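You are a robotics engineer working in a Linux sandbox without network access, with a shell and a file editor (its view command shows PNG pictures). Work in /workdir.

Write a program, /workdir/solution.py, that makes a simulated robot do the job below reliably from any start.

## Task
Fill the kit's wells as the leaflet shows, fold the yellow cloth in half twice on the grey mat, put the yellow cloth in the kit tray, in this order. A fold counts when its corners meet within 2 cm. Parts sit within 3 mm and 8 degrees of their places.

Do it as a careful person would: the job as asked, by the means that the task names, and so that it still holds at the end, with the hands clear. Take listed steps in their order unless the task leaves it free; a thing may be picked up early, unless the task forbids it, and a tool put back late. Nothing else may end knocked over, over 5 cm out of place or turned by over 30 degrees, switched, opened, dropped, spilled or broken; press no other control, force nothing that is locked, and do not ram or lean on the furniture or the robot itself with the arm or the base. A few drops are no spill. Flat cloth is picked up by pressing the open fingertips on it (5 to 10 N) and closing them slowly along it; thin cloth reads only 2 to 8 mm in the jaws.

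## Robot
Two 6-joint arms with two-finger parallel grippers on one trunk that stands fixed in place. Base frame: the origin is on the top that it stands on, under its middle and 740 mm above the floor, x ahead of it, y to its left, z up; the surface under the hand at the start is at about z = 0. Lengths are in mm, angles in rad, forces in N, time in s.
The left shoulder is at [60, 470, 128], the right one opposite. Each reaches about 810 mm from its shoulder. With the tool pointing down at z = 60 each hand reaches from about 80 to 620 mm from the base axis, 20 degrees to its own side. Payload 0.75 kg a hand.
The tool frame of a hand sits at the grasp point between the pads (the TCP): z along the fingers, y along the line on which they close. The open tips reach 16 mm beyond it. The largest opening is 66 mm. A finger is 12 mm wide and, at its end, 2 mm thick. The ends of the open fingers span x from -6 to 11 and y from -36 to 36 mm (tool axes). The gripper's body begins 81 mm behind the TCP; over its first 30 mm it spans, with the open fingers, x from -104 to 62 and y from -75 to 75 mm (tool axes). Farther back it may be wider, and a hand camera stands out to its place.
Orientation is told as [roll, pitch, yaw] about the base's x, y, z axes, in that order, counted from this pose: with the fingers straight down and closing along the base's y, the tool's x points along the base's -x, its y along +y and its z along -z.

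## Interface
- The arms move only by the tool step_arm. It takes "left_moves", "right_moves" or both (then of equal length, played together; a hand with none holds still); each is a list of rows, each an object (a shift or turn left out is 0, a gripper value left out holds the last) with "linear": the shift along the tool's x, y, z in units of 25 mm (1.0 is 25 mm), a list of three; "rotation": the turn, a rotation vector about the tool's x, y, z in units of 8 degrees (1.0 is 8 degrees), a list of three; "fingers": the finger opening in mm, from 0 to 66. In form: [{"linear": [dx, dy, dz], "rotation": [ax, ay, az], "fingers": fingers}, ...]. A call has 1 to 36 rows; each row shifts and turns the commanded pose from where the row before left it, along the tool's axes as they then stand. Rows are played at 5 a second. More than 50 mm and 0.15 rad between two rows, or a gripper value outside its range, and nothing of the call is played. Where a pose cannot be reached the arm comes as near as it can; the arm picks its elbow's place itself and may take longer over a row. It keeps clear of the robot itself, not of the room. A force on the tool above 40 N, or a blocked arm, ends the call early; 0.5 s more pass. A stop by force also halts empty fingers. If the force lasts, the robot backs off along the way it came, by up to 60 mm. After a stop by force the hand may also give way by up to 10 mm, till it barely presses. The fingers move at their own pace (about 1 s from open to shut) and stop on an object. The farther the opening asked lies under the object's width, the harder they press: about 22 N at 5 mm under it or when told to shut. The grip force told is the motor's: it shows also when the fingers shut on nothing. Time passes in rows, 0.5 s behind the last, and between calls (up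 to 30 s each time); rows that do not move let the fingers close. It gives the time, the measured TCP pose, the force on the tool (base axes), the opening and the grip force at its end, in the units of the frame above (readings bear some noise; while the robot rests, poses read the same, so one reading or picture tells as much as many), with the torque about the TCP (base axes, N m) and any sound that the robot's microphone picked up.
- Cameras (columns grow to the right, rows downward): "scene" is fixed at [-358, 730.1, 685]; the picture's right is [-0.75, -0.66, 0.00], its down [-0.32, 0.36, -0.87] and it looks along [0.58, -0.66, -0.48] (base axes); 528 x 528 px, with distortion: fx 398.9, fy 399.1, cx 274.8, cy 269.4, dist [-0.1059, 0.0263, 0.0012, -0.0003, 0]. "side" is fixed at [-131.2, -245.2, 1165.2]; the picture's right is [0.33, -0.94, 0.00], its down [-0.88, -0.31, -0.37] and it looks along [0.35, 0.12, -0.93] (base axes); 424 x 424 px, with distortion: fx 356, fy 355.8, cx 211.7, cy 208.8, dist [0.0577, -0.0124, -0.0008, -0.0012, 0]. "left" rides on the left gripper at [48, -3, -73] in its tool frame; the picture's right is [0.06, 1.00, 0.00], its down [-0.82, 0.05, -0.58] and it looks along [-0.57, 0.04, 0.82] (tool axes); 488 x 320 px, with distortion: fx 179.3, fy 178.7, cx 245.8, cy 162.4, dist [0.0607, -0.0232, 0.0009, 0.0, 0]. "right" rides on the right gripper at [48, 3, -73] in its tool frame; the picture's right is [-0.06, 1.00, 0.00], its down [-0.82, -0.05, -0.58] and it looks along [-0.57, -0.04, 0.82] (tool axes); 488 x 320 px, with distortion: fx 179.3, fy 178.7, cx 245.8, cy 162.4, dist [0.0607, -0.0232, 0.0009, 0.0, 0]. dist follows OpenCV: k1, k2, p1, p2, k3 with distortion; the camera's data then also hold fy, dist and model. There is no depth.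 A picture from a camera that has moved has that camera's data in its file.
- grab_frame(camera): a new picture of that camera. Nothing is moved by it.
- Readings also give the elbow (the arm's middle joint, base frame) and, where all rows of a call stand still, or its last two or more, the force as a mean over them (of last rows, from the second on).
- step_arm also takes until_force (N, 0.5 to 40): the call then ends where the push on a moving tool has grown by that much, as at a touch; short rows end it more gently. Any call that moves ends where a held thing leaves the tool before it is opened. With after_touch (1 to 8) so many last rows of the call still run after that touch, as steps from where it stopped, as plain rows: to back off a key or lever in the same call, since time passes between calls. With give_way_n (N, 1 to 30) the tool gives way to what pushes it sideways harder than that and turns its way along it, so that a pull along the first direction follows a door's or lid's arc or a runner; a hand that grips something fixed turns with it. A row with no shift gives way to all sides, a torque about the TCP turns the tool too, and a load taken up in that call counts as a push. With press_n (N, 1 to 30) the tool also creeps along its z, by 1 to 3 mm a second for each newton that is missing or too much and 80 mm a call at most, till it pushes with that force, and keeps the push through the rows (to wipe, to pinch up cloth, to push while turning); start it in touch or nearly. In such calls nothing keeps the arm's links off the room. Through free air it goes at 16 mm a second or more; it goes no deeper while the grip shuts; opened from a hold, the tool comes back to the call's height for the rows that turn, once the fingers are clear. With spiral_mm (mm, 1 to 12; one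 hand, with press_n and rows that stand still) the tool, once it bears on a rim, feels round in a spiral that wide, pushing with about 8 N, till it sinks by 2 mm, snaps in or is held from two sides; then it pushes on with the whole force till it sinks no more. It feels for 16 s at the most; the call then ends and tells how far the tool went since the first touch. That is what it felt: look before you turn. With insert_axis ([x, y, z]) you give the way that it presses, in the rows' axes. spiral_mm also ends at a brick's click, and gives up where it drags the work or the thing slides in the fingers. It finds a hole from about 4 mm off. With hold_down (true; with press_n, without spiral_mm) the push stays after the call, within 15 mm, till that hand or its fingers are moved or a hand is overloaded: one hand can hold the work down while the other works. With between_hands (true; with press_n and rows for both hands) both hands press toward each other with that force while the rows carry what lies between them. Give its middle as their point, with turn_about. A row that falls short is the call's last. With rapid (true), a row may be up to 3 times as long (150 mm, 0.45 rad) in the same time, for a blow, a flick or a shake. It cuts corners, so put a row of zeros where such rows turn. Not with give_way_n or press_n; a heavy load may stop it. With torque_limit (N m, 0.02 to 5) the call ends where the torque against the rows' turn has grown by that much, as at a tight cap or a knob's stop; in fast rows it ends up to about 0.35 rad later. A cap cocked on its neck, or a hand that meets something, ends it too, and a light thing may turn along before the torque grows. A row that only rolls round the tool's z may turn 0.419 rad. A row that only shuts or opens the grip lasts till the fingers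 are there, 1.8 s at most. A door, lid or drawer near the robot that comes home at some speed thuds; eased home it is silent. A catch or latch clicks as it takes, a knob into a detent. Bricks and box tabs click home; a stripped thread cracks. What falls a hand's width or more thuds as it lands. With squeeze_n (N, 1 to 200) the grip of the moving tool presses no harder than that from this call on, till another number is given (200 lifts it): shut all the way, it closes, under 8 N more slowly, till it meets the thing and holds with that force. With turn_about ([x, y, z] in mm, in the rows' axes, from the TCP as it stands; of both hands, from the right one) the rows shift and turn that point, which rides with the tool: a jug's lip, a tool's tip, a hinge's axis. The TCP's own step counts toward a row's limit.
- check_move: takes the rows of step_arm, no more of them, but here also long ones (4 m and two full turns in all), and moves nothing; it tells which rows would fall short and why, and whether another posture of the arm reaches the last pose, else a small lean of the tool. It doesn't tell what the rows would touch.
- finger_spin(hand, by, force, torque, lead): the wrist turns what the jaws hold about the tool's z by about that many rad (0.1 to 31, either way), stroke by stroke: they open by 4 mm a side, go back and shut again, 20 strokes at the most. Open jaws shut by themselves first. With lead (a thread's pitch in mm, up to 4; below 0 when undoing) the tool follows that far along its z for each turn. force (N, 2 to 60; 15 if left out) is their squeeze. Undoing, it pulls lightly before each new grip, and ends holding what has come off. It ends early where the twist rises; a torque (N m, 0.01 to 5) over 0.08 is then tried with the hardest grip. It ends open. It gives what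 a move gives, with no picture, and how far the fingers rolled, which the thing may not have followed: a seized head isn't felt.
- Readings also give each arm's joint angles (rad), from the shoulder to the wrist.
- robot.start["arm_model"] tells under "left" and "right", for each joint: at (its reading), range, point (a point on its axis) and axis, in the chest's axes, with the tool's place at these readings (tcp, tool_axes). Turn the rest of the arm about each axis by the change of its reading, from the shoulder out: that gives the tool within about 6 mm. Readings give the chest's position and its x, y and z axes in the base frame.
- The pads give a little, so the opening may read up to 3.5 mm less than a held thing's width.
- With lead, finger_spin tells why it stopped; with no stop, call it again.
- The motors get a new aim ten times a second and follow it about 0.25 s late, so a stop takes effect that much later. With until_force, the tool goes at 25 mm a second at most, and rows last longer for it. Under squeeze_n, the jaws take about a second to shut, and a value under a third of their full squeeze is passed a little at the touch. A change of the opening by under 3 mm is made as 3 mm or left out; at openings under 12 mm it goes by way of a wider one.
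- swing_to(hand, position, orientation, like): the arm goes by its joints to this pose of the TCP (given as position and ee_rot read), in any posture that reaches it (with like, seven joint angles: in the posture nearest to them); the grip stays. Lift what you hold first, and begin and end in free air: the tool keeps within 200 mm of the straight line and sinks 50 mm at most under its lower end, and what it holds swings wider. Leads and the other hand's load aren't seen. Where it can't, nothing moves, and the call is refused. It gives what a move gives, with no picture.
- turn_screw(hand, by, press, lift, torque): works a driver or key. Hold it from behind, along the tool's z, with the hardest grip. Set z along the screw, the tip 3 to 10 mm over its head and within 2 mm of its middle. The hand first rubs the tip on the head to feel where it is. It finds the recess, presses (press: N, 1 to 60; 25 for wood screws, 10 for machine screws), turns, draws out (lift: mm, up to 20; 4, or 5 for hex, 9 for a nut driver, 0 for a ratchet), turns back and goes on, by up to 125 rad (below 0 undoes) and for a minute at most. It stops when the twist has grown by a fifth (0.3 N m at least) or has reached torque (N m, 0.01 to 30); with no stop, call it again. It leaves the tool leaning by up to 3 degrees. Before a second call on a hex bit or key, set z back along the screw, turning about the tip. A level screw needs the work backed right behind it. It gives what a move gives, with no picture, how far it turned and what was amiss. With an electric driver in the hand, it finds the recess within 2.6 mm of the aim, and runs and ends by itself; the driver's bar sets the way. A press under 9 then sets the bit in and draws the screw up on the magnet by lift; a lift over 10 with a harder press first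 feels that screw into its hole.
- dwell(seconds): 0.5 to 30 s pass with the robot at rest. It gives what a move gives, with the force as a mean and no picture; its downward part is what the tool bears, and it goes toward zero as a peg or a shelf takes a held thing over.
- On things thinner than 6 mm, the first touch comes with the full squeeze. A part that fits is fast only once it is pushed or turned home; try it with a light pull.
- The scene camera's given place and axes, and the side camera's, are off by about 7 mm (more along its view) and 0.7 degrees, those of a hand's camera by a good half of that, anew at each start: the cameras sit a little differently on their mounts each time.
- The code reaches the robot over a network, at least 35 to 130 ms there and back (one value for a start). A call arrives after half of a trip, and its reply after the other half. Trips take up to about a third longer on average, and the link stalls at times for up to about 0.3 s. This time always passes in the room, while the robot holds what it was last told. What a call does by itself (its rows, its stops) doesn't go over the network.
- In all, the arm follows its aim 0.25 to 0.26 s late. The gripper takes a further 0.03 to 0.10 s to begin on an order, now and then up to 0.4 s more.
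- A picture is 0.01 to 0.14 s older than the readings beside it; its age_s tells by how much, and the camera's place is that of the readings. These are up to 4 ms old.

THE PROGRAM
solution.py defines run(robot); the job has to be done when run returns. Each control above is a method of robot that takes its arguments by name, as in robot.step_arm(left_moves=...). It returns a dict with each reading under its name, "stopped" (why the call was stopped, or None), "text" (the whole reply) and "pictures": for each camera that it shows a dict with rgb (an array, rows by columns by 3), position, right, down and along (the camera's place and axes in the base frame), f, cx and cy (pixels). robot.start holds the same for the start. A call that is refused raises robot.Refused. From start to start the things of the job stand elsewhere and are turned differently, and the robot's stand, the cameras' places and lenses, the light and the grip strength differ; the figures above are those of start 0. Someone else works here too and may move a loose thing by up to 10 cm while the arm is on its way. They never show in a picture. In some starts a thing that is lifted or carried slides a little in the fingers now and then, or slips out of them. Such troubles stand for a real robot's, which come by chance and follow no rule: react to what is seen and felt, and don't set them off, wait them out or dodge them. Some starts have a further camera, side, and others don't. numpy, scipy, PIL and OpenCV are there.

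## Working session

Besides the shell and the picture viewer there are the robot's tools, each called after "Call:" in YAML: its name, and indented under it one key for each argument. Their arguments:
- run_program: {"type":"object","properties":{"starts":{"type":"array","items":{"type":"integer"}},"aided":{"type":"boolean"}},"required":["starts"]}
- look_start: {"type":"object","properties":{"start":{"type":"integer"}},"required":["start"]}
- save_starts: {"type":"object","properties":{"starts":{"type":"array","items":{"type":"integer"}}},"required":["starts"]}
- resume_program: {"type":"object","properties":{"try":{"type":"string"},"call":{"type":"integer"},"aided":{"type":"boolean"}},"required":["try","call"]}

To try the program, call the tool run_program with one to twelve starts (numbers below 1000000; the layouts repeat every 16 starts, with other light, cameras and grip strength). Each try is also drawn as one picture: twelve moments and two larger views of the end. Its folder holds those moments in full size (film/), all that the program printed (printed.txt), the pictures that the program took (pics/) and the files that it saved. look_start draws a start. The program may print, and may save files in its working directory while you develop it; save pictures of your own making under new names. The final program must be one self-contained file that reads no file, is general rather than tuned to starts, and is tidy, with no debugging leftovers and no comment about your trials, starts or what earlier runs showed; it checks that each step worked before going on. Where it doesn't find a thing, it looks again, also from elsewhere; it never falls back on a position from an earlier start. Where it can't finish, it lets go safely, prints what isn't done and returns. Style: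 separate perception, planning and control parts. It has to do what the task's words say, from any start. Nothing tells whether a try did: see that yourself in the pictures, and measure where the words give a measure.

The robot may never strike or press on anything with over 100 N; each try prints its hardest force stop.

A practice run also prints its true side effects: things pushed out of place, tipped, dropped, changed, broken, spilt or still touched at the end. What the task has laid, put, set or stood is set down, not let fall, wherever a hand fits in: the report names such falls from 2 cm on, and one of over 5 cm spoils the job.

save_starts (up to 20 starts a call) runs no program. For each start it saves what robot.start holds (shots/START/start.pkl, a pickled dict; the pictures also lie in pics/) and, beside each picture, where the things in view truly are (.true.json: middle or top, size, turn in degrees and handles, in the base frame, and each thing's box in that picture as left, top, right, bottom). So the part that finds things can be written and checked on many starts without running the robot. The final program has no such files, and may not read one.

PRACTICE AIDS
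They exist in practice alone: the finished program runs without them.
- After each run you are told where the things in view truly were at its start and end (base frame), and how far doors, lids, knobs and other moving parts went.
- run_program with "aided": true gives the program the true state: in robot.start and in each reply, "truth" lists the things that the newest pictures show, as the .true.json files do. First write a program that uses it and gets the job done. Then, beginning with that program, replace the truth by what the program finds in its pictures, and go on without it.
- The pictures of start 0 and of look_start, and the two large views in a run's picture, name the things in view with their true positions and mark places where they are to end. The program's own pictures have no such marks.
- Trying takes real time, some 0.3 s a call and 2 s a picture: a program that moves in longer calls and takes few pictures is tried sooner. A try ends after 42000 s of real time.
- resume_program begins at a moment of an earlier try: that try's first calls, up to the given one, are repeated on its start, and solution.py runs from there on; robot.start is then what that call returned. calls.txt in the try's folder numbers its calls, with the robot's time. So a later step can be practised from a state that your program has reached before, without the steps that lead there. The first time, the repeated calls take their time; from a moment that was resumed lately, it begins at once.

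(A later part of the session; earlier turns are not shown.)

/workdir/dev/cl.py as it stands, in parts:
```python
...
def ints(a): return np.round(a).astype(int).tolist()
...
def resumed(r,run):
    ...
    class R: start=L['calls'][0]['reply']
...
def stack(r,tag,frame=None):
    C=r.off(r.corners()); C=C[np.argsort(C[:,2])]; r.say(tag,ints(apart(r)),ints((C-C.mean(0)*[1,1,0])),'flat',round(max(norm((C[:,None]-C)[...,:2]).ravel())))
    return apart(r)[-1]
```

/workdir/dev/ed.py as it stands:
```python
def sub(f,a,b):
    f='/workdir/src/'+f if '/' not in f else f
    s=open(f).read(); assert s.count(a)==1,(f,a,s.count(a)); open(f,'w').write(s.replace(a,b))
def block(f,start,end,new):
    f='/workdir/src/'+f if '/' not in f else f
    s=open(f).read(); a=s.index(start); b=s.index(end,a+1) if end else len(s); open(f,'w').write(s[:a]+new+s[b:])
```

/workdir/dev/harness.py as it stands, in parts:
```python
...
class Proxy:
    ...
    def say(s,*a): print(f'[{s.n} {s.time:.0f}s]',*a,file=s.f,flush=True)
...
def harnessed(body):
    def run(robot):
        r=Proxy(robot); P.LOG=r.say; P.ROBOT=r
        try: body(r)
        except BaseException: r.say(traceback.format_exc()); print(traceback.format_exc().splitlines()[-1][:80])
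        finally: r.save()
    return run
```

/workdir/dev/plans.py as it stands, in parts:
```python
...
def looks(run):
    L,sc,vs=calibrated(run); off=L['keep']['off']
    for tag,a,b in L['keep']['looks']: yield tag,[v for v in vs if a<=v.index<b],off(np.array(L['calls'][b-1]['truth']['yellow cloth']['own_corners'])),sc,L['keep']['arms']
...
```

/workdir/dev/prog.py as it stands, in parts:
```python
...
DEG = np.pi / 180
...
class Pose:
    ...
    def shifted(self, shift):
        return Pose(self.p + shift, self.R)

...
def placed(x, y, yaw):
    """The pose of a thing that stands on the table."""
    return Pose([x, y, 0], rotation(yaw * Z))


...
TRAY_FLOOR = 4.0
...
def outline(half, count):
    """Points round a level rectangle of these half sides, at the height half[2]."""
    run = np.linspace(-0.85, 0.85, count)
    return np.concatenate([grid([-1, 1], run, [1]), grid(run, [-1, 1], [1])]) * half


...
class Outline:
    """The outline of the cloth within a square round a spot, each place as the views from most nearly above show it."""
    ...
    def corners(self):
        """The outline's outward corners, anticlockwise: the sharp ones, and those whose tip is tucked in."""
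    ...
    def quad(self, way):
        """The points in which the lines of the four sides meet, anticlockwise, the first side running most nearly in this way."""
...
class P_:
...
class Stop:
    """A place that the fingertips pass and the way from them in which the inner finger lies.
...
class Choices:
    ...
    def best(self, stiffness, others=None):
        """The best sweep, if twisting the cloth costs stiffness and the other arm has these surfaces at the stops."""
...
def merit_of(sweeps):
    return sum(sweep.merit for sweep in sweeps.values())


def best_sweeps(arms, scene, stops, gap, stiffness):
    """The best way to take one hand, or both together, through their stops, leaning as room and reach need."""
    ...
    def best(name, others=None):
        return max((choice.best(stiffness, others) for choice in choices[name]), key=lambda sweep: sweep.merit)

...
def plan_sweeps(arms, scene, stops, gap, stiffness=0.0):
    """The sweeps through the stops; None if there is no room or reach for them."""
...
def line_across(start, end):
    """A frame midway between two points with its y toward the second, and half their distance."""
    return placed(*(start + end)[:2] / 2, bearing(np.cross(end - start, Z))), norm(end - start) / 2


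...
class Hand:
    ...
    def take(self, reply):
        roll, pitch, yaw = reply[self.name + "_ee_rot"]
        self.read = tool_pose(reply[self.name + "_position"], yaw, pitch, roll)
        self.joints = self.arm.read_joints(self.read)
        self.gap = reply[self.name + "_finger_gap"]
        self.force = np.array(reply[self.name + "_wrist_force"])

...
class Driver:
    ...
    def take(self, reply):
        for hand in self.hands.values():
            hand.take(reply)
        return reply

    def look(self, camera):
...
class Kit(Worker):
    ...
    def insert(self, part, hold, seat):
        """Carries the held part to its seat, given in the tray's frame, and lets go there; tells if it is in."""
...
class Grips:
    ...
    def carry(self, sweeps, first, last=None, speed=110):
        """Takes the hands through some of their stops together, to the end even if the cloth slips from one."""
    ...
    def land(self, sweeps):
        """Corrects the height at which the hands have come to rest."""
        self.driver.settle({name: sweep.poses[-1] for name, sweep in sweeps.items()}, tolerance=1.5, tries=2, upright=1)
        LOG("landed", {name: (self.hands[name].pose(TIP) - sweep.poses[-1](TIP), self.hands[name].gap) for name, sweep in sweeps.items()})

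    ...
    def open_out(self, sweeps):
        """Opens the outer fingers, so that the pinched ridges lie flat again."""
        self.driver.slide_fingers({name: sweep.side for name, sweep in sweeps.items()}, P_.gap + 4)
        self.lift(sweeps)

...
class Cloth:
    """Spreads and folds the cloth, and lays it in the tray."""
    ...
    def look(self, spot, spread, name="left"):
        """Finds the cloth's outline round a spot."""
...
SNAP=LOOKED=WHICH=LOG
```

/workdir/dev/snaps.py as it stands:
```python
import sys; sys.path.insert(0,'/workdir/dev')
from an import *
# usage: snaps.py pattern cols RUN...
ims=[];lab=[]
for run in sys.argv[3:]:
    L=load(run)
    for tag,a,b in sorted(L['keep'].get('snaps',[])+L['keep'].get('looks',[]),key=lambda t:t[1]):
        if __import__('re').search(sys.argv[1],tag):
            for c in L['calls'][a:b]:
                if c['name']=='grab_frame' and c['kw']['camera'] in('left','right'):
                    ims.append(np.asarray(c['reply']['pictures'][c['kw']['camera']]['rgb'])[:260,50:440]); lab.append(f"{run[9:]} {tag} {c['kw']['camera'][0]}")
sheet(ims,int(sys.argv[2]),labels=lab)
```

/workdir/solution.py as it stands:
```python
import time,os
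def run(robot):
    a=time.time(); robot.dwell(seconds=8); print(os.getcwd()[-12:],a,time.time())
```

```bash
cd /workdir; cat > dev/f2.py <<'EOF'
"""bench: corner-holding second fold and transfer"""
from cl import *
def zig_stops(edge,spots,laid,depth,out,flip,h):
    L=296; hang=L-depth; F=L/2-depth; stops={}
    for n,y in spots.items():
        s=y-np.sign(y); inner=edge.R[:,0]
        st=[Stop(edge([(depth-out)/2,y,0]),inner),Stop(edge([depth,s,40]),inner)]
        if flip:
            st+=[Stop(laid([x,-s,z]),-laid.R[:,0]) for x,z in((L/2+12,F+5),(L/2,F+5),(depth+55,60),(depth+18,18),(depth,h))]
        else:
            st+=[Stop(edge([depth+20,s,hang+20]),inner)]
            st+=[Stop(laid([x,s,z]),laid.R[:,0]) for x,z in((-25,hang+20),(-5,hang-12),(L/2+15,F+5),(depth+55,60),(depth+18,18),(depth,h))]
        stops[n]=st
    return stops
def fold2(r,c,depth,out,flip,force=6,inset=18,h=9,trim=0):
    d,g=c.driver,c.grips
    tips=c.outline.quad(Y); edge,half=line_across(tips[0],tips[3]); r.say('quad',ints(tips))
    spots={'right':half-inset,'left':inset-half}
    for x,y in ((205,-50),(190,-50),(220,-50),(205,-65),(190,-65)):
        laid=placed(x,y+125,-np.pi/2) if flip else placed(x,y,np.pi/2)
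        sw=plan_sweeps(c.arms,c.scene,zig_stops(edge,spots,laid,depth,out,flip,h),depth+out,20)
        if sw: break
    else: r.say('no plan'); return False
    r.say('FOLD2',laid.p,round(merit_of(sw)),{n:[ints(p.R[:,2]*100) for p in (s.poses[0],s.poses[-1])] for n,s in sw.items()})
    if not c.take(sw,0.7,0.8,1,force): return False
    W=placed(0,0,0); P.SNAP('f2 pinch',W)
    g.carry(sw,1,2,speed=60); P.SNAP('f2 lift',W)
    if not flip: g.carry(sw,2,4,speed=130); P.SNAP('f2 hang',W)
    g.carry(sw,2 if flip else 4,-3,speed=100); P.SNAP('f2 apex',W)
    C=r.off(r.corners()); free=C[np.argsort(C[:,2])[:2]].mean(0); want=laid([0,-half if flip else half,0])
    shift=(free-want)*[1,1,0]+trim*laid.R[:,0]; r.say('shift',shift)
    for s in sw.values(): s.poses[-3:]=[p.shifted(shift) for p in s.poses[-3:]]
    g.carry(sw,-3,speed=70); g.land(sw); P.SNAP('f2 land',W)
    P_.gap=depth+out; g.open_out(sw); P_.gap=40
    c.look(laid([74,0,0]),90); stack(r,'RESULT2'); return True
def stow(r,c,depth,out,along,force=6,right=True,h=8,tray=True):
    """along: distance of the pinch from the corners, along the end edge (0: diagonal)"""
    d,g,scene=c.driver,c.grips,c.scene
    tips=c.outline.quad(Y); r.say('quad',ints(tips))
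    edge,half=line_across(tips[0],tips[3]) if right else line_across(tips[2],tips[1]); sg=1 if right else -1
    y=sg*(half-along); inner=edge.R[:,0]; hang=148-depth+(74-along)*0.5
    laid=(scene.tray*placed(-32,-20*sg,0) if tray else placed(205,30,0))*placed(0,-sg*(74-depth),sg*np.pi/2); laid=laid.shifted(TRAY_FLOOR*tray*Z)
    st=[Stop(edge([(depth-out)/2,y,0]),inner),Stop(edge([depth,y,40]),inner),Stop(edge([depth+20,y,hang+25]),inner)]
    if tray: st+=[Stop(p,laid.R[:,0]) for p in (scene.tray([40,195,245]),laid([hang+45,y,215]))]
    st+=[Stop(laid([x,y,z]),laid.R[:,0]) for x,z in((hang+40,hang+25),(hang+20,hang-12),(70,42),(0,h))]
    sw=plan_sweeps(c.arms,scene,{'right':st},depth+out,20)
    if not sw: r.say('no plan'); return False
    if not c.take(sw,0.7,1.0,1,force): return False
    W=placed(0,0,0); R=('right',); P.SNAP('st pinch',W,R)
    g.carry(sw,1,2,speed=60); P.SNAP('st lift',W,R); g.carry(sw,2,3); P.SNAP('st hang',W,R)
    g.carry(sw,3,speed=100); g.land(sw); P.SNAP('st land',W,R)
    P_.gap=depth+out; g.open_out(sw); P_.gap=40
    c.look(scene.tray([-40,0,0]),50,'right') if tray else c.look(np.array([200,30,0]),90)
    stack(r,'RESULT3'); return True
RUN=int(re.search(r'(\d+)_start',os.getcwd()).group(1)) if 'start' in os.getcwd() else 0
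EOF
cat > exps/028.py <<'EOF'
import sys; sys.path.insert(0,'/workdir/dev')
from f2 import *
def body(r):
    d,scene,views=resumed(r,'025_start62')
    c=Cloth(d,scene,views); c.look(np.array([200,80,0]),90)
    a,b=[((34,6,0),(36,8,74)),((18,6,1),(36,8,40)),((22,6,0),(36,8,40)),((34,6,1),(26,8,74))][RUN%4]
    r.say('VARIANT',a,b)
    if fold2(r,c,*a): stow(r,c,*b,right=not a[2])
run=harnessed(body)
EOF
cat dev/plans.py; cat dev/an.py; sed -n 236,244p runs/025_start62/calls.txt
```

```text
import sys; sys.path.insert(0,'/workdir/dev')
from an import *
import time,resource
# usage: plans.py index RUN... : what flatten would plan at the given look of each run
P.LOG=lambda *a: print('   ',*[str(x).replace('array','') for x in a])
def looks(run):
    L,sc,vs=calibrated(run); off=L['keep']['off']
    for tag,a,b in L['keep']['looks']: yield tag,[v for v in vs if a<=v.index<b],off(np.array(L['calls'][b-1]['truth']['yellow cloth']['own_corners'])),sc,L['keep']['arms']
if __name__=='__main__':
  for run in sys.argv[2:]:
    ls=list(looks(run))
    for k in map(int,sys.argv[1].split(',')):
        if k>=len(ls): continue
        tag,vs,C,sc,arms=ls[k]; sq=place_for_square(sc); o=Outline(vs,sc,sq.p,400,2); t=time.time()
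        def which(c):
            d=norm((C-c.tip)[:,:2]); return f'c{d.argmin()}@{d.min():.0f} m{c.merit:.2f}'
        s,sk,st=o.shape(X,210)
        P.WHICH=which; print(run[4:],k,round(o.area/900),sq.p[:2],s.round(),round(sk/DEG,1),round(st,1),[(which(a),which(b),s) for a,b,s in edge_options(o,[])[:1]])
        next(opening_moves(arms,sc,o,sq,[]),None)
        print('    t',round(time.time()-t,1),'MB',resource.getrusage(0).ru_maxrss//1024)
import sys,pickle,glob
sys.path.insert(0,'/workdir/dev')
import numpy as np, cv2
from prog import *
import prog as P
np.set_printoptions(precision=1,suppress=True,linewidth=200)
def load(run): 
    return pickle.load(open(glob.glob(f'/workdir/runs/{run}*/log.pkl')[0] if 'start' not in run else f'/workdir/runs/{run}/log.pkl','rb'))
def sheet(ims,cols,path='/tmp/s.png',scale=1,labels=None):
    ims=[np.clip(i,0,255).astype(np.uint8) for i in ims]
    ims=[np.dstack([i]*3) if i.ndim==2 else i for i in ims]
    if scale!=1: ims=[cv2.resize(i,None,fx=scale,fy=scale,interpolation=cv2.INTER_CUBIC if scale>1 else cv2.INTER_AREA) for i in ims]
    h=max(i.shape[0] for i in ims); w=max(i.shape[1] for i in ims); rows=-(-len(ims)//cols)
    S=np.zeros((rows*h,cols*w,3),np.uint8)
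    for k,i in enumerate(ims):
        i=i.copy()
        if labels: cv2.putText(i,str(labels[k]),(3,14),0,0.45,(255,0,255),1)
        S[k//cols*h:k//cols*h+i.shape[0],k%cols*w:k%cols*w+i.shape[1]]=i
    cv2.imwrite(path,S[...,::-1])
def dots(im,px,col=(255,0,0),s=1,r=1):
    for p in np.reshape(px,(-1,2)):
        if abs(p).max()<5000: cv2.circle(im,tuple(int(round(v*16)) for v in ((p+.5)*s-.5)),int(r*16),col,-1,cv2.LINE_AA,4)
def big(v,s): return cv2.resize(np.clip(v.rgb,0,255).astype(np.uint8),None,fx=s,fy=s,interpolation=cv2.INTER_CUBIC)
def grabs(L,cam=None):
    return [(i,c) for i,c in enumerate(L['calls']) if c['name']=='grab_frame' and (cam is None or c['kw']['camera']==cam)]
def rebuild(L,upto=None):
    """driver + hand views from a log"""
    class R: start=L['calls'][0]['reply']
    d=Driver(R()); views=[]; mounts={'left':[],'right':[]}
    for i,c in enumerate(L['calls'][:upto]):
        if c['name']=='grab_frame':
            cam=c['kw']['camera']; v=View(c['reply']['pictures'][cam]); v.index=i; v.truth=c['truth']
            if cam in d.hands:
                h=d.hands[cam]; v.hand=cam; v.gap=h.gap; mounts[cam].append(h.read.inverse()*v.read_pose); views.append(v)
        elif 'left_position' in c['reply']: d.take(c['reply'])
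    for n,a in d.arms.items():
        if mounts[n]: a.mount=Pose(np.mean([m.p for m in mounts[n]],0),Rotation.from_matrix([m.R for m in mounts[n]]).mean().as_matrix())
    for v in views: a=d.arms[v.hand]; v.joints=a.read_joints(v.read_pose*a.mount.inverse())
    return d,views
def calibrated(run):
    """log, scene, all hand views with calibrated poses"""
    L=load(run); d,views=rebuild(L); arms=L['keep']['arms']
    for v in views:
        a=arms[v.hand]; v.joints=a.read_joints(v.read_pose*a.mount.inverse()); v.pose=a.true_pose(v.joints)*a.true_mount(); v.hide_fingers(a.true_mount())
    return L,L['keep']['scene'],views
236 347.5 s step_arm
237 347.5 s grab_frame
238 348.7 s step_arm
239 348.8 s grab_frame
240 349.9 s step_arm
241 350.0 s grab_frame
242 357.9 s step_arm
243 362.5 s step_arm
244 365.3 s step_arm
```

```bash
cd /workdir/dev; cat > /tmp/t.py <<'EOF'
import sys; sys.path.insert(0,'/workdir/dev')
from plans import *
import f2
ls=list(looks('025_start62'))
class R:
    def say(s,*a): print(*a)
class C:
    driver=grips=None
    def take(s,sw,*a):
        print({n:([ints(p.R[:,2]*100) for p in x.poses],round(x.merit)) for n,x in sw.items()}); return False
from cl import ints
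for tag,vs,Cn,sc,arms in ls:
    c=C(); c.arms,c.scene=arms,sc
    if tag=='fold1':
        c.outline=Outline(vs,sc,np.array([200,80,0]),400,2)
        for a in ((34,6,0),(18,6,1)):
            t=time.time(); f2.fold2(R(),c,*a); print(time.time()-t)
    if tag=='fold2':
        c.outline=Outline(vs,sc,np.array([200,80,0]),400,2)
        for right in (1,0):
          for b in ((36,8,74),(36,8,40)): f2.stow(R(),c,*b,right=right)
EOF
python3 /tmp/t.py
```

```text
quad [[277, -68, 0], [277, 227, 0], [128, 227, 0], [130, -71, 0]]
no plan
0.8271274566650391
quad [[277, -68, 0], [277, 227, 0], [128, 227, 0], [130, -71, 0]]
no plan
0.8547780513763428
quad [[293, -26, 0], [279, 120, 0], [128, 112, 0], [138, -44, 0]]
{'right': ([[0, 0, -100], [0, 0, -100], [0, 0, -100], [0, 0, -100], [0, 0, -100], [0, 0, -100], [0, 0, -100], [0, 0, -100], [0, -31, -95]], -19)}
quad [[293, -26, 0], [279, 120, 0], [128, 112, 0], [138, -44, 0]]
{'right': ([[12, 1, -99], [0, 0, -100], [0, 0, -100], [0, 0, -100], [0, 0, -100], [0, 0, -100], [0, 0, -100], [0, 0, -100], [0, -31, -95]], -17)}
quad [[293, -26, 0], [279, 120, 0], [128, 112, 0], [138, -44, 0]]
{'right': ([[24, 1, -97], [12, 1, -99], [12, 1, -99], [0, 0, -100], [0, 0, -100], [0, 0, -100], [0, 0, -100], [0, 0, -100], [0, 0, -100]], -22)}
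quad [[293, -26, 0], [279, 120, 0], [128, 112, 0], [138, -44, 0]]
{'right': ([[12, 1, -99], [0, 0, -100], [0, 0, -100], [0, 0, -100], [0, 0, -100], [0, 0, -100], [0, -31, -95], [0, 0, -100], [0, 0, -100]], -22)}
```

```bash
cd /workdir/dev; cat > /tmp/t.py <<'EOF'
import sys; sys.path.insert(0,'/workdir/dev')
from plans import *
import f2
from cl import ints
for run in ('025_start62','025_start56','025_start57'):
  tag,vs,Cn,sc,arms=list(looks(run))[0]
  print(run,sc.leaflet.p)
  for x in (160,180,205,230,255):
    row=[]
    for y in (-70,-45,-20,5,30,60):
        edge=placed(x,y,np.pi/2); best=[]
        for sg in (1,-1):
            st={n:[Stop(edge([14,s*sg,0]),Y)] for n,s in (('right',56),('left',-56))}
            sw=best_sweeps(arms,sc,st,40,20); best.append(round(merit_of(sw)))
        row.append(best)
    print(x,row)
EOF
python3 /tmp/t.py
```

```text
025_start62 [518. -38.   0.]
160 [[-545, -2065], [-2044, -2044], [-2034, -2034], [-2034, -2034], [-2033, -2033], [-2032, -2033]]
180 [[-539, -1051], [-2038, -2038], [-2032, -2032], [-2032, -2032], [-2032, -2032], [-34, -2034]]
205 [[-2057, -38], [-30, -32], [-25, -33], [-25, -37], [-24, -2032], [-13, -2035]]
230 [[-2050, -30], [-32, -35], [-16, -2032], [-16, -2032], [-15, -2032], [-8, -549]]
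255 [[-547, -41], [-31, -34], [-30, -35], [-20, -35], [-19, -40], [-11, -559]]
025_start56 [474.8 -70.4   0. ]
160 [[-2056, -2056], [-2039, -2039], [-2034, -2034], [-2034, -2034], [-2033, -2033], [-2032, -2033]]
180 [[-2046, -2045], [-2037, -2037], [-2032, -2032], [-2032, -2032], [-2032, -2032], [-46, -2034]]
205 [[-2049, -2048], [-2038, -2038], [-2032, -2032], [-2032, -2032], [-2032, -2032], [-2032, -2035]]
230 [[-1017, -1016], [-2042, -2042], [-2032, -2032], [-2032, -2032], [-2032, -2032], [-2032, -2037]]
255 [[-2049, -2046], [-2036, -2036], [-2032, -2032], [-2032, -2032], [-2032, -2033], [-48, -2038]]
025_start57 [506. -96.   0.]
160 [[-1030, -1030], [-2044, -2044], [-2034, -2034], [-2034, -2034], [-2033, -2033], [-2032, -2033]]
180 [[-536, -1045], [-2038, -2038], [-2032, -2032], [-2032, -2032], [-2032, -2032], [-34, -2034]]
205 [[-2061, -50], [-30, -2034], [-25, -2032], [-25, -2032], [-24, -2032], [-13, -2035]]
230 [[-2050, -1034], [-543, -2033], [-2032, -2032], [-2032, -2032], [-2032, -2032], [-18, -545]]
255 [[-550, -39], [-2038, -31], [-31, -31], [-30, -30], [-30, -2033], [-11, -559]]
```

```bash
cd /workdir/dev; python3 - <<'EOF'
from ed import *
sub('/workdir/dev/f2.py',"""    spots={'right':half-inset,'left':inset-half}
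    for x,y in ((205,-50),(190,-50),(220,-50),(205,-65),(190,-65)):
        laid=placed(x,y+125,-np.pi/2) if flip else placed(x,y,np.pi/2)
""","""    spots={'left':half-inset,'right':inset-half}
    for x,y,a in ((215,35,60),(215,35,45),(215,50,30),(205,20,75)):
        laid=placed(x,y,a*DEG)*(placed(74,0,np.pi) if flip else placed(-74,0,0))
""")
EOF
cat > /tmp/t.py <<'EOF'
import sys; sys.path.insert(0,'/workdir/dev')
from plans import *
import f2
ls=list(looks('025_start62'))
class R:
    def say(s,*a): print(*a)
class C:
    driver=grips=None
    def take(s,sw,*a):
        print({n:([ints(p.R[:,2]*100) for p in x.poses],round(x.merit)) for n,x in sw.items()}); return False
from cl import ints
for tag,vs,Cn,sc,arms in ls:
    c=C(); c.arms,c.scene=arms,sc
    if tag=='fold1':
        c.outline=Outline(vs,sc,np.array([200,80,0]),400,2)
        for a in ((34,6,0),(18,6,1),(22,6,0),(34,6,1)):
            t=time.time(); f2.fold2(R(),c,*a); print(time.time()-t)
EOF
python3 /tmp/t.py
```

```text
quad [[277, -68, 0], [277, 227, 0], [128, 227, 0], [130, -71, 0]]
FOLD2 [178.  -29.1   0. ] -125 {'left': [[-12, 0, -99], [-15, -27, -95]], 'right': [[-47, -1, -88], [-54, -4, -84]]}
{'left': ([[-12, 0, -99], [-12, 0, -99], [1, -31, -95], [-15, -27, -95], [-15, -27, -95], [0, 0, -100], [0, 0, -100], [0, 0, -100], [-15, -27, -95]], -58), 'right': ([[-47, -1, -88], [-47, -1, -88], [-45, 30, -84], [-41, 23, -88], [-41, 23, -88], [-23, 49, -84], [-41, 23, -88], [-41, 23, -88], [-54, -4, -84]], -67)}
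3.722395420074463
quad [[277, -68, 0], [277, 227, 0], [128, 227, 0], [130, -71, 0]]
FOLD2 [252.   99.1   0. ] -87 {'left': [[-12, 0, -99], [11, -6, -99]], 'right': [[-47, -1, -88], [-23, 49, -84]]}
{'left': ([[-12, 0, -99], [0, 0, -100], [-15, -27, -95], [-15, -27, -95], [0, 0, -100], [0, 0, -100], [11, -6, -99]], -38), 'right': ([[-47, -1, -88], [-47, -1, -88], [-41, 23, -88], [-41, 23, -88], [-41, 23, -88], [-23, 49, -84], [-23, 49, -84]], -49)}
3.4447715282440186
quad [[277, -68, 0], [277, 227, 0], [128, 227, 0], [130, -71, 0]]
FOLD2 [178.  -29.1   0. ] -128 {'left': [[-12, 0, -99], [-15, -27, -95]], 'right': [[-47, -1, -88], [-54, -4, -84]]}
{'left': ([[-12, 0, -99], [0, 0, -100], [1, -31, -95], [-15, -27, -95], [-15, -27, -95], [0, 0, -100], [0, 0, -100], [0, 0, -100], [-15, -27, -95]], -61), 'right': ([[-47, -1, -88], [-47, -1, -88], [-45, 30, -84], [-41, 23, -88], [-41, 23, -88], [-23, 49, -84], [-41, 23, -88], [-54, -4, -84], [-54, -4, -84]], -68)}
4.248121738433838
quad [[277, -68, 0], [277, 227, 0], [128, 227, 0], [130, -71, 0]]
FOLD2 [252.   99.1   0. ] -93 {'left': [[-12, 0, -99], [11, -6, -99]], 'right': [[-47, -1, -88], [-23, 49, -84]]}
{'left': ([[-12, 0, -99], [-12, 0, -99], [-15, -27, -95], [-15, -27, -95], [0, 0, -100], [0, 0, -100], [11, -6, -99]], -41), 'right': ([[-47, -1, -88], [-47, -1, -88], [-41, 23, -88], [-41, 23, -88], [-41, 23, -88], [-23, 49, -84], [-23, 49, -84]], -52)}
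2.6147396564483643
```

```bash
cd /workdir/dev; cat > /tmp/t.py <<'EOF'
import sys; sys.path.insert(0,'/workdir/dev')
from plans import *
import f2
from cl import ints
for run in ('025_start62','025_start56'):
  tag,vs,Cn,sc,arms=list(looks(run))[0]
  edge=placed(205,-70,np.pi/2)
  for a in (0,15,30,45):
    for x,y in ((215,10),(215,50),(240,10),(240,50),(240,90)):
        laid=placed(x,y,a*DEG)*placed(-74,0,0)
        st=f2.zig_stops(edge,{'left':56,'right':-56},laid,34,6,0,9); st={n:[s[-1]]+s[3:] for n,s in st.items()}
        sw=best_sweeps(arms,sc,st,40,20); print(run[-2:],a,x,y,round(merit_of(sw)),{n:[ints(np.degrees(np.arccos(-p.R[2,2]))) for p in s.poses] for n,s in sw.items()})
EOF
python3 /tmp/t.py
```

```text
62 0 215 10 -103 {'right': [21, 21, 21, 21, 23, 23, 21], 'left': [28, 33, 33, 28, 33, 33, 33]}
62 0 215 50 -85 {'right': [14, 21, 21, 21, 21, 21, 21], 'left': [28, 33, 33, 28, 33, 33, 33]}
62 0 240 10 -97 {'right': [7, 0, 0, 0, 0, 0, 7], 'left': [28, 33, 33, 28, 33, 33, 33]}
62 0 240 50 -94 {'right': [14, 21, 21, 21, 21, 21, 14], 'left': [28, 33, 33, 28, 28, 28, 28]}
62 0 240 90 -68 {'right': [21, 21, 21, 21, 21, 21, 21], 'left': [28, 28, 28, 28, 33, 33, 33]}
62 15 215 10 -1119 {'left': [21, 28, 28, 28, 28, 28, 28], 'right': [21, 21, 21, 21, 21, 42, 42]}
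62 15 215 50 -1103 {'left': [21, 21, 21, 21, 21, 21, 21], 'right': [28, 28, 28, 28, 33, 52, 52]}
62 15 240 10 -1103 {'left': [21, 21, 21, 21, 21, 23, 23], 'right': [28, 28, 28, 28, 33, 42, 42]}
62 15 240 50 -590 {'right': [7, 0, 0, 18, 0, 0, 7], 'left': [28, 33, 33, 28, 33, 33, 33]}
62 15 240 90 -71 {'left': [28, 33, 33, 28, 33, 33, 33], 'right': [0, 18, 18, 18, 0, 0, 0]}
62 30 215 10 -98 {'right': [0, 0, 0, 0, 0, 0, 18], 'left': [28, 33, 28, 33, 28, 28, 28]}
62 30 215 50 -80 {'right': [7, 0, 0, 14, 23, 23, 23], 'left': [28, 28, 28, 33, 28, 21, 21]}
62 30 240 10 -80 {'right': [0, 0, 0, 0, 0, 0, 18], 'left': [28, 28, 28, 33, 28, 28, 28]}
62 30 240 50 -66 {'right': [7, 23, 23, 23, 14, 23, 23], 'left': [21, 28, 28, 33, 33, 33, 33]}
62 30 240 90 -62 {'right': [14, 23, 23, 23, 14, 14, 14], 'left': [21, 28, 28, 33, 33, 33, 33]}
62 45 215 10 -1090 {'left': [0, 18, 18, 0, 0, 0, 0], 'right': [28, 28, 28, 28, 28, 33, 52]}
62 45 215 50 -93 {'left': [14, 23, 23, 14, 0, 0, 0], 'right': [14, 33, 33, 33, 28, 33, 52]}
62 45 240 10 -1081 {'right': [0, 18, 18, 18, 0, 18, 18], 'left': [28, 33, 33, 28, 28, 28, 28]}
62 45 240 50 -52 {'right': [0, 18, 18, 18, 0, 0, 0], 'left': [28, 33, 33, 28, 28, 28, 28]}
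62 45 240 90 -50 {'left': [0, 0, 0, 18, 0, 0, 0], 'right': [28, 33, 33, 33, 28, 28, 28]}
56 0 215 10 -102 {'right': [7, 23, 23, 7, 7, 18, 38], 'left': [28, 33, 33, 21, 21, 21, 21]}
56 0 215 50 -95 {'right': [14, 21, 21, 21, 21, 21, 42], 'left': [28, 33, 33, 28, 33, 33, 33]}
56 0 240 10 -87 {'right': [7, 0, 0, 0, 0, 18, 18], 'left': [28, 33, 33, 28, 33, 33, 33]}
56 0 240 50 -93 {'right': [14, 21, 21, 21, 21, 21, 42], 'left': [28, 33, 33, 28, 33, 33, 33]}
56 0 240 90 -69 {'right': [21, 21, 21, 21, 21, 21, 21], 'left': [28, 28, 28, 28, 33, 33, 33]}
56 15 215 10 -1095 {'left': [21, 21, 21, 21, 21, 21, 21], 'right': [28, 28, 28, 28, 33, 42, 42]}
56 15 215 50 -1087 {'left': [21, 21, 21, 21, 21, 21, 21], 'right': [28, 28, 28, 28, 33, 33, 33]}
56 15 240 10 -1092 {'left': [21, 21, 21, 21, 21, 21, 21], 'right': [28, 28, 28, 33, 28, 33, 42]}
56 15 240 50 -78 {'left': [21, 21, 21, 21, 21, 21, 21], 'right': [28, 28, 28, 33, 28, 28, 28]}
56 15 240 90 -72 {'left': [21, 21, 21, 21, 21, 21, 21], 'right': [28, 28, 28, 33, 28, 33, 33]}
56 30 215 10 -91 {'right': [0, 0, 0, 0, 0, 18, 38], 'left': [21, 33, 28, 33, 28, 21, 21]}
56 30 215 50 -62 {'left': [14, 23, 14, 23, 23, 14, 14], 'right': [14, 14, 14, 14, 14, 14, 14]}
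56 30 240 10 -1082 {'right': [0, 0, 0, 0, 0, 18, 38], 'left': [21, 28, 28, 33, 28, 21, 21]}
56 30 240 50 -57 {'right': [0, 18, 18, 18, 0, 0, 0], 'left': [21, 28, 28, 33, 33, 33, 33]}
56 30 240 90 -61 {'left': [14, 28, 28, 33, 33, 33, 33], 'right': [14, 23, 23, 23, 14, 14, 14]}
56 45 215 10 -1088 {'left': [0, 18, 18, 0, 0, 0, 0], 'right': [28, 33, 33, 33, 28, 28, 33]}
56 45 215 50 -77 {'left': [0, 18, 18, 0, 0, 0, 0], 'right': [28, 33, 33, 33, 28, 28, 33]}
56 45 240 10 -66 {'right': [0, 0, 0, 18, 0, 0, 18], 'left': [28, 33, 33, 28, 21, 21, 21]}
56 45 240 50 -50 {'right': [0, 18, 18, 18, 0, 0, 0], 'left': [21, 33, 33, 28, 28, 28, 28]}
56 45 240 90 -60 {'right': [0, 18, 18, 38, 18, 0, 0], 'left': [21, 28, 28, 33, 33, 33, 33]}
```

```bash
cd /workdir/dev; python3 - <<'EOF'
from ed import *
sub('/workdir/dev/f2.py',"""    spots={'left':half-inset,'right':inset-half}
    for x,y,a in ((215,35,60),(215,35,45),(215,50,30),(205,20,75)):
""","""    spots={'left':half-inset,'right':inset-half} if inset<30 else {'right':half-inset}
    for x,y,a in ((240,50,45),(240,90,45),(240,50,30)) if inset<30 else ((205,20,90),(215,35,60)):
""")
sub('/workdir/dev/f2.py',"""def fold2(r,c,depth,out,flip,force=6,inset=18,h=9,trim=0):""","""def fold2(r,c,depth,out,flip,inset=18,force=6,h=9,trim=0):""")
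sub('/workdir/dev/f2.py',"""    c.look(laid([74,0,0]),90); stack(r,'RESULT2'); return True""","""    c.look(laid([74,0,0]),90); c.way=laid.R[:,0]*(-1 if flip else 1); return stack(r,'RESULT2')<45""")
sub('/workdir/dev/f2.py',"""    tips=c.outline.quad(Y); r.say('quad',ints(tips))
    edge,half=line_across(tips[0],tips[3]) if right""","""    tips=c.outline.quad(getattr(c,'way',Y)); r.say('quad',ints(tips))
    edge,half=line_across(tips[0],tips[3]) if right""")
sub('/workdir/dev/f2.py',"W=placed(0,0,0); P.SNAP('f2 pinch',W)","W=placed(0,0,0); N=tuple(sw); P.SNAP('f2 pinch',W,N)")
s=open('/workdir/dev/f2.py').read()
for t in('lift','hang','apex','land'): s=s.replace(f"P.SNAP('f2 {t}',W)",f"P.SNAP('f2 {t}',W,N)")
open('/workdir/dev/f2.py','w').write(s)
sub('/workdir/exps/028.py',"[((34,6,0),(36,8,74)),((18,6,1),(36,8,40)),((22,6,0),(36,8,40)),((34,6,1),(26,8,74))]","[((34,6,0),(36,8,74)),((18,6,1),(36,8,40)),((34,6,0,68),(36,8,40)),((20,6,1,60),(26,8,74))]")
EOF
cat > /tmp/t.py <<'EOF'
import sys; sys.path.insert(0,'/workdir/dev')
from plans import *
import f2
ls=list(looks('025_start62'))
class R:
    def say(s,*a): print(*a)
class C:
    driver=grips=None
    def take(s,sw,*a):
        print({n:([ints(p.R[:,2]*100) for p in x.poses],round(x.merit)) for n,x in sw.items()}); return False
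from cl import ints
for tag,vs,Cn,sc,arms in ls:
    c=C(); c.arms,c.scene=arms,sc
    if tag=='fold1':
        c.outline=Outline(vs,sc,np.array([200,80,0]),400,2)
        for a in ((34,6,0),(18,6,1),(34,6,0,68),(20,6,1,60)):
            t=time.time(); f2.fold2(R(),c,*a); print(time.time()-t)
EOF
python3 /tmp/t.py; cp ../exps/028.py ../solution.py
```

```text
quad [[277, -68, 0], [277, 227, 0], [128, 227, 0], [130, -71, 0]]
FOLD2 [187.7  -2.3   0. ] -123 {'left': [[-12, 0, -99], [0, 0, -100]], 'right': [[-47, -1, -88], [-53, 10, -84]]}
{'left': ([[-12, 0, -99], [-12, 0, -99], [1, -31, -95], [0, 0, -100], [0, 0, -100], [22, 22, -95], [0, 0, -100], [0, 0, -100], [0, 0, -100]], -54), 'right': ([[-47, -1, -88], [-47, -1, -88], [-45, 30, -84], [-33, 33, -88], [-33, 33, -88], [-10, 53, -84], [-33, 33, -88], [-33, 33, -88], [-53, 10, -84]], -69)}
2.2195377349853516
quad [[277, -68, 0], [277, 227, 0], [128, 227, 0], [130, -71, 0]]
FOLD2 [292.3 102.3   0. ] -88 {'left': [[-12, 0, -99], [9, -9, -99]], 'right': [[-47, -1, -88], [-10, 53, -84]]}
{'left': ([[-12, 0, -99], [0, 0, -100], [0, 0, -100], [0, 0, -100], [0, 0, -100], [0, 0, -100], [9, -9, -99]], -35), 'right': ([[-47, -1, -88], [-47, -1, -88], [-33, 33, -88], [-33, 33, -88], [-33, 33, -88], [-10, 53, -84], [-10, 53, -84]], -54)}
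1.8734240531921387
quad [[277, -68, 0], [277, 227, 0], [128, 227, 0], [130, -71, 0]]
FOLD2 [205. -54.   0.] -42 {'right': [[24, 0, -97], [0, -31, -95]]}
{'right': ([[24, 0, -97], [0, 0, -100], [-1, 31, -95], [0, 0, -100], [0, 0, -100], [0, 31, -95], [0, 0, -100], [0, 0, -100], [0, -31, -95]], -42)}
0.8351073265075684
quad [[277, -68, 0], [277, 227, 0], [128, 227, 0], [130, -71, 0]]
FOLD2 [205.  94.   0.] -18 {'right': [[12, 0, -99], [0, 0, -100]]}
{'right': ([[12, 0, -99], [0, 0, -100], [0, 0, -100], [0, 0, -100], [0, 0, -100], [0, 0, -100], [0, 0, -100]], -18)}
0.6309244632720947
```

Call:
resume_program:
  try: "025_start62"
  call: 241
  aided: true

```text
start 62: the program ran to its end; ended at 450 s after 77 calls; force stops 0; side effects: none; picture: runs/028_start62/film.png
truly, at the start (base frame, mm): swab tube middle [343.0, -132.0, 42.0], turned 14.0 degrees; air blower middle [367.0, -382.0, 49.0], turned 29.0 degrees; dust brush middle [375.0, -299.0, 35.0], turned 90.0 degrees; spray bottle middle [348.0, -453.0, 51.0], turned 174.0 degrees; putty jar middle [326.0, -239.0, 23.0], turned -9.0 degrees; yellow cloth middle [129.0, 65.0, 21.0], its own corners [[45.0, 128.0, 8.0], [110.0, 61.0, 1.0], [87.0, 5.0, 12.0], [231.0, 154.0, 1.0]], 30% lying open; grey mat top [272.0, -70.0, 0.0], turned -90.0 degrees; kit tray top [93.0, -220.0, 4.0], turned -90.0 degrees; kit tray middle [125.0, -220.0, 15.0], turned -90.0 degrees; scrap tray middle [237.0, 685.0, 12.0], turned -90.0 degrees; leaflet middle [436.0, 860.0, 133.0], turned -90.0 degrees; new charging board middle [107.0, 700.0, 15.0], turned -90.0 degrees; parts board middle [107.0, 700.0, 7.0], turned -90.0 degrees
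truly, at the end (base frame, mm): swab tube middle [225.0, -278.0, 46.0], turned 14.0 degrees; air blower middle [225.0, -230.0, 53.0], turned 73.0 degrees; dust brush middle [225.0, -320.0, 39.0], turned 104.0 degrees; spray bottle middle [226.0, -121.0, 55.0], turned -127.0 degrees; putty jar middle [227.0, -175.0, 27.0], turned 5.0 degrees; yellow cloth middle [92.0, -213.0, 17.0], its own corners [[28.0, -219.0, 5.0], [25.0, -292.0, 12.0], [32.0, -296.0, 11.0], [94.0, -264.0, 8.0]], 25% lying open; grey mat top [272.0, -70.0, 0.0], turned -90.0 degrees; kit tray top [93.0, -220.0, 4.0], turned -90.0 degrees; kit tray middle [125.0, -220.0, 15.0], turned -90.0 degrees; scrap tray middle [237.0, 685.0, 12.0], turned -90.0 degrees; new charging board middle [107.0, 700.0, 15.0], turned -90.0 degrees; parts board middle [107.0, 700.0, 7.0], turned -90.0 degrees
```

```bash
cd /workdir; cat runs/028_start62/log.txt | cut -c1-230
```

```text
[12 359s] LOOK heap 4 [[134, 225, 3], [133, -68, 3], [137, -70, 3], [132, 228, 2]] [4, 4, 293, 295, 296, 298] 0.52 12.0 | seen 49 [145, 296, 151, 297] 1 6 MB 160
[12 359s] VARIANT (34, 6, 0) (36, 8, 74)
[12 359s] quad [[275, -69, 0], [278, 227, 0], [127, 227, 0], [130, -69, 0]]
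[12 359s] FOLD2 [187.7  -2.3   0. ] -122 {'left': [[-12, 0, -99], [9, -9, -99]], 'right': [[-47, 0, -88], [-53, 10, -84]]}
[16 374s] bare 753 0
[17 374s] bare 1697 0
[21 379s] touch left [-0.1 -0.3  2.9] [ 2.  -7.4  9.9]
[21 379s] touch right [-0.4 -0.5  2.6] [-3.1 -5.7  7. ]
[23 382s] pinched l [-0.5 -0.2  2.9] 3N gap 3.6 r [1.3 0.2 2. ] 5N gap 6.2
[25 382s] f2 pinch [[130, 219, 3], [140, -32, 29], [146, -34, 14], [128, 222, 2]] [[149, -37, 4], [258, -36, 5]] [3.6, 6.2]
[28 384s] f2 lift [[130, 219, 3], [139, -29, 60], [145, -32, 45], [128, 222, 2]] [[148, -34, 35], [257, -35, 33]] [3.5, 4.9]
[31 388s] f2 hang [[133, 39, 16], [127, 28, 307], [129, 23, 292], [137, 31, 17]] [[132, 18, 282], [208, -57, 279]] [3.6, 4.8]
[34 392s] f2 apex [[135, 32, 1], [259, 162, 143], [260, 156, 128], [146, 16, 1]] [[265, 151, 118], [339, 75, 116]] [3.5, 4.6]
[34 392s] shift [  3.9 -25.3   0. ]
[37 397s] landed {'left': (array([-0. ,  0.2,  0.2]), 3.6), 'right': (array([ 0.1, -0.9, -0.3]), 4.6)}
[39 397s] f2 land [[135, 32, 1], [173, 46, 35], [174, 41, 20], [145, 17, 1]] [[178, 34, 9], [254, -42, 9]] [3.6, 4.6]
[50 413s] LOOK heap 4 [[134, 34, 1], [155, 29, 23], [165, 32, 14], [144, 20, 1]] [14, 17, 27, 28, 31, 34] 0.28 25.0 | seen 26 [168, 149, 151, 153] 2 20 MB 174
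[50 413s] RESULT2 [14, 17, 27, 28, 31, 34] [[-15, 5, 1], [-6, -9, 1], [16, 4, 14], [6, 1, 23]] flat 31
[50 413s] quad [[252, -86, 0], [339, 35, 0], [225, 135, 0], [123, 22, 0]]
[53 421s] bare 871 0
[57 426s] touch right [-1.   1.5  4.4] [-0.2  0.2  3.7]
[59 429s] pinched r [-1.4  0.1  3.8] 4N gap 4.1
[60 429s] st pinch [[136, 36, 1], [169, 33, 37], [166, 31, 26], [147, 18, 1]] [[296, 403, 213], [200, 3, 6]] [65.9, 4.1]
[62 430s] st lift [[134, 41, 1], [181, 49, 65], [176, 36, 59], [156, 22, 24]] [[296, 403, 213], [200, 4, 39]] [65.9, 3.9]
[64 432s] st hang [[104, 67, 1], [172, 55, 153], [172, 52, 147], [201, 10, 115]] [[296, 403, 213], [212, 18, 140]] [65.9, 3.9]
[66 439s] landed {'right': (array([ 0.3, -0.2, -0.6]), 4.3)}
[67 439s] st land [[25, -218, 5], [27, -282, 32], [31, -283, 30], [89, -264, 5]] [[296, 403, 213], [78, -278, 11]] [65.9, 4.3]
[77 450s] LOOK heap 4 [[24, -218, 5], [20, -291, 12], [27, -295, 11], [89, -264, 8]] [8, 70, 73, 75, 77, 80] 0.25 46.0 | seen 25 [141, 129, 149, 189] 20 8 MB 175
[77 450s] RESULT3 [8, 70, 73, 75, 77, 80] [[-16, 49, 5], [49, 3, 8], [-13, -28, 11], [-20, -24, 12]] flat 80
[77 450s] real 587
```

```bash
cd /workdir; python3 dev/snaps.py 'f2|st ' 4 028_start62; cp /tmp/s.png /tmp/a.png; python3 dev/orth.py heap 3 170 0.8 028_start62
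```

```text
(no output)
```

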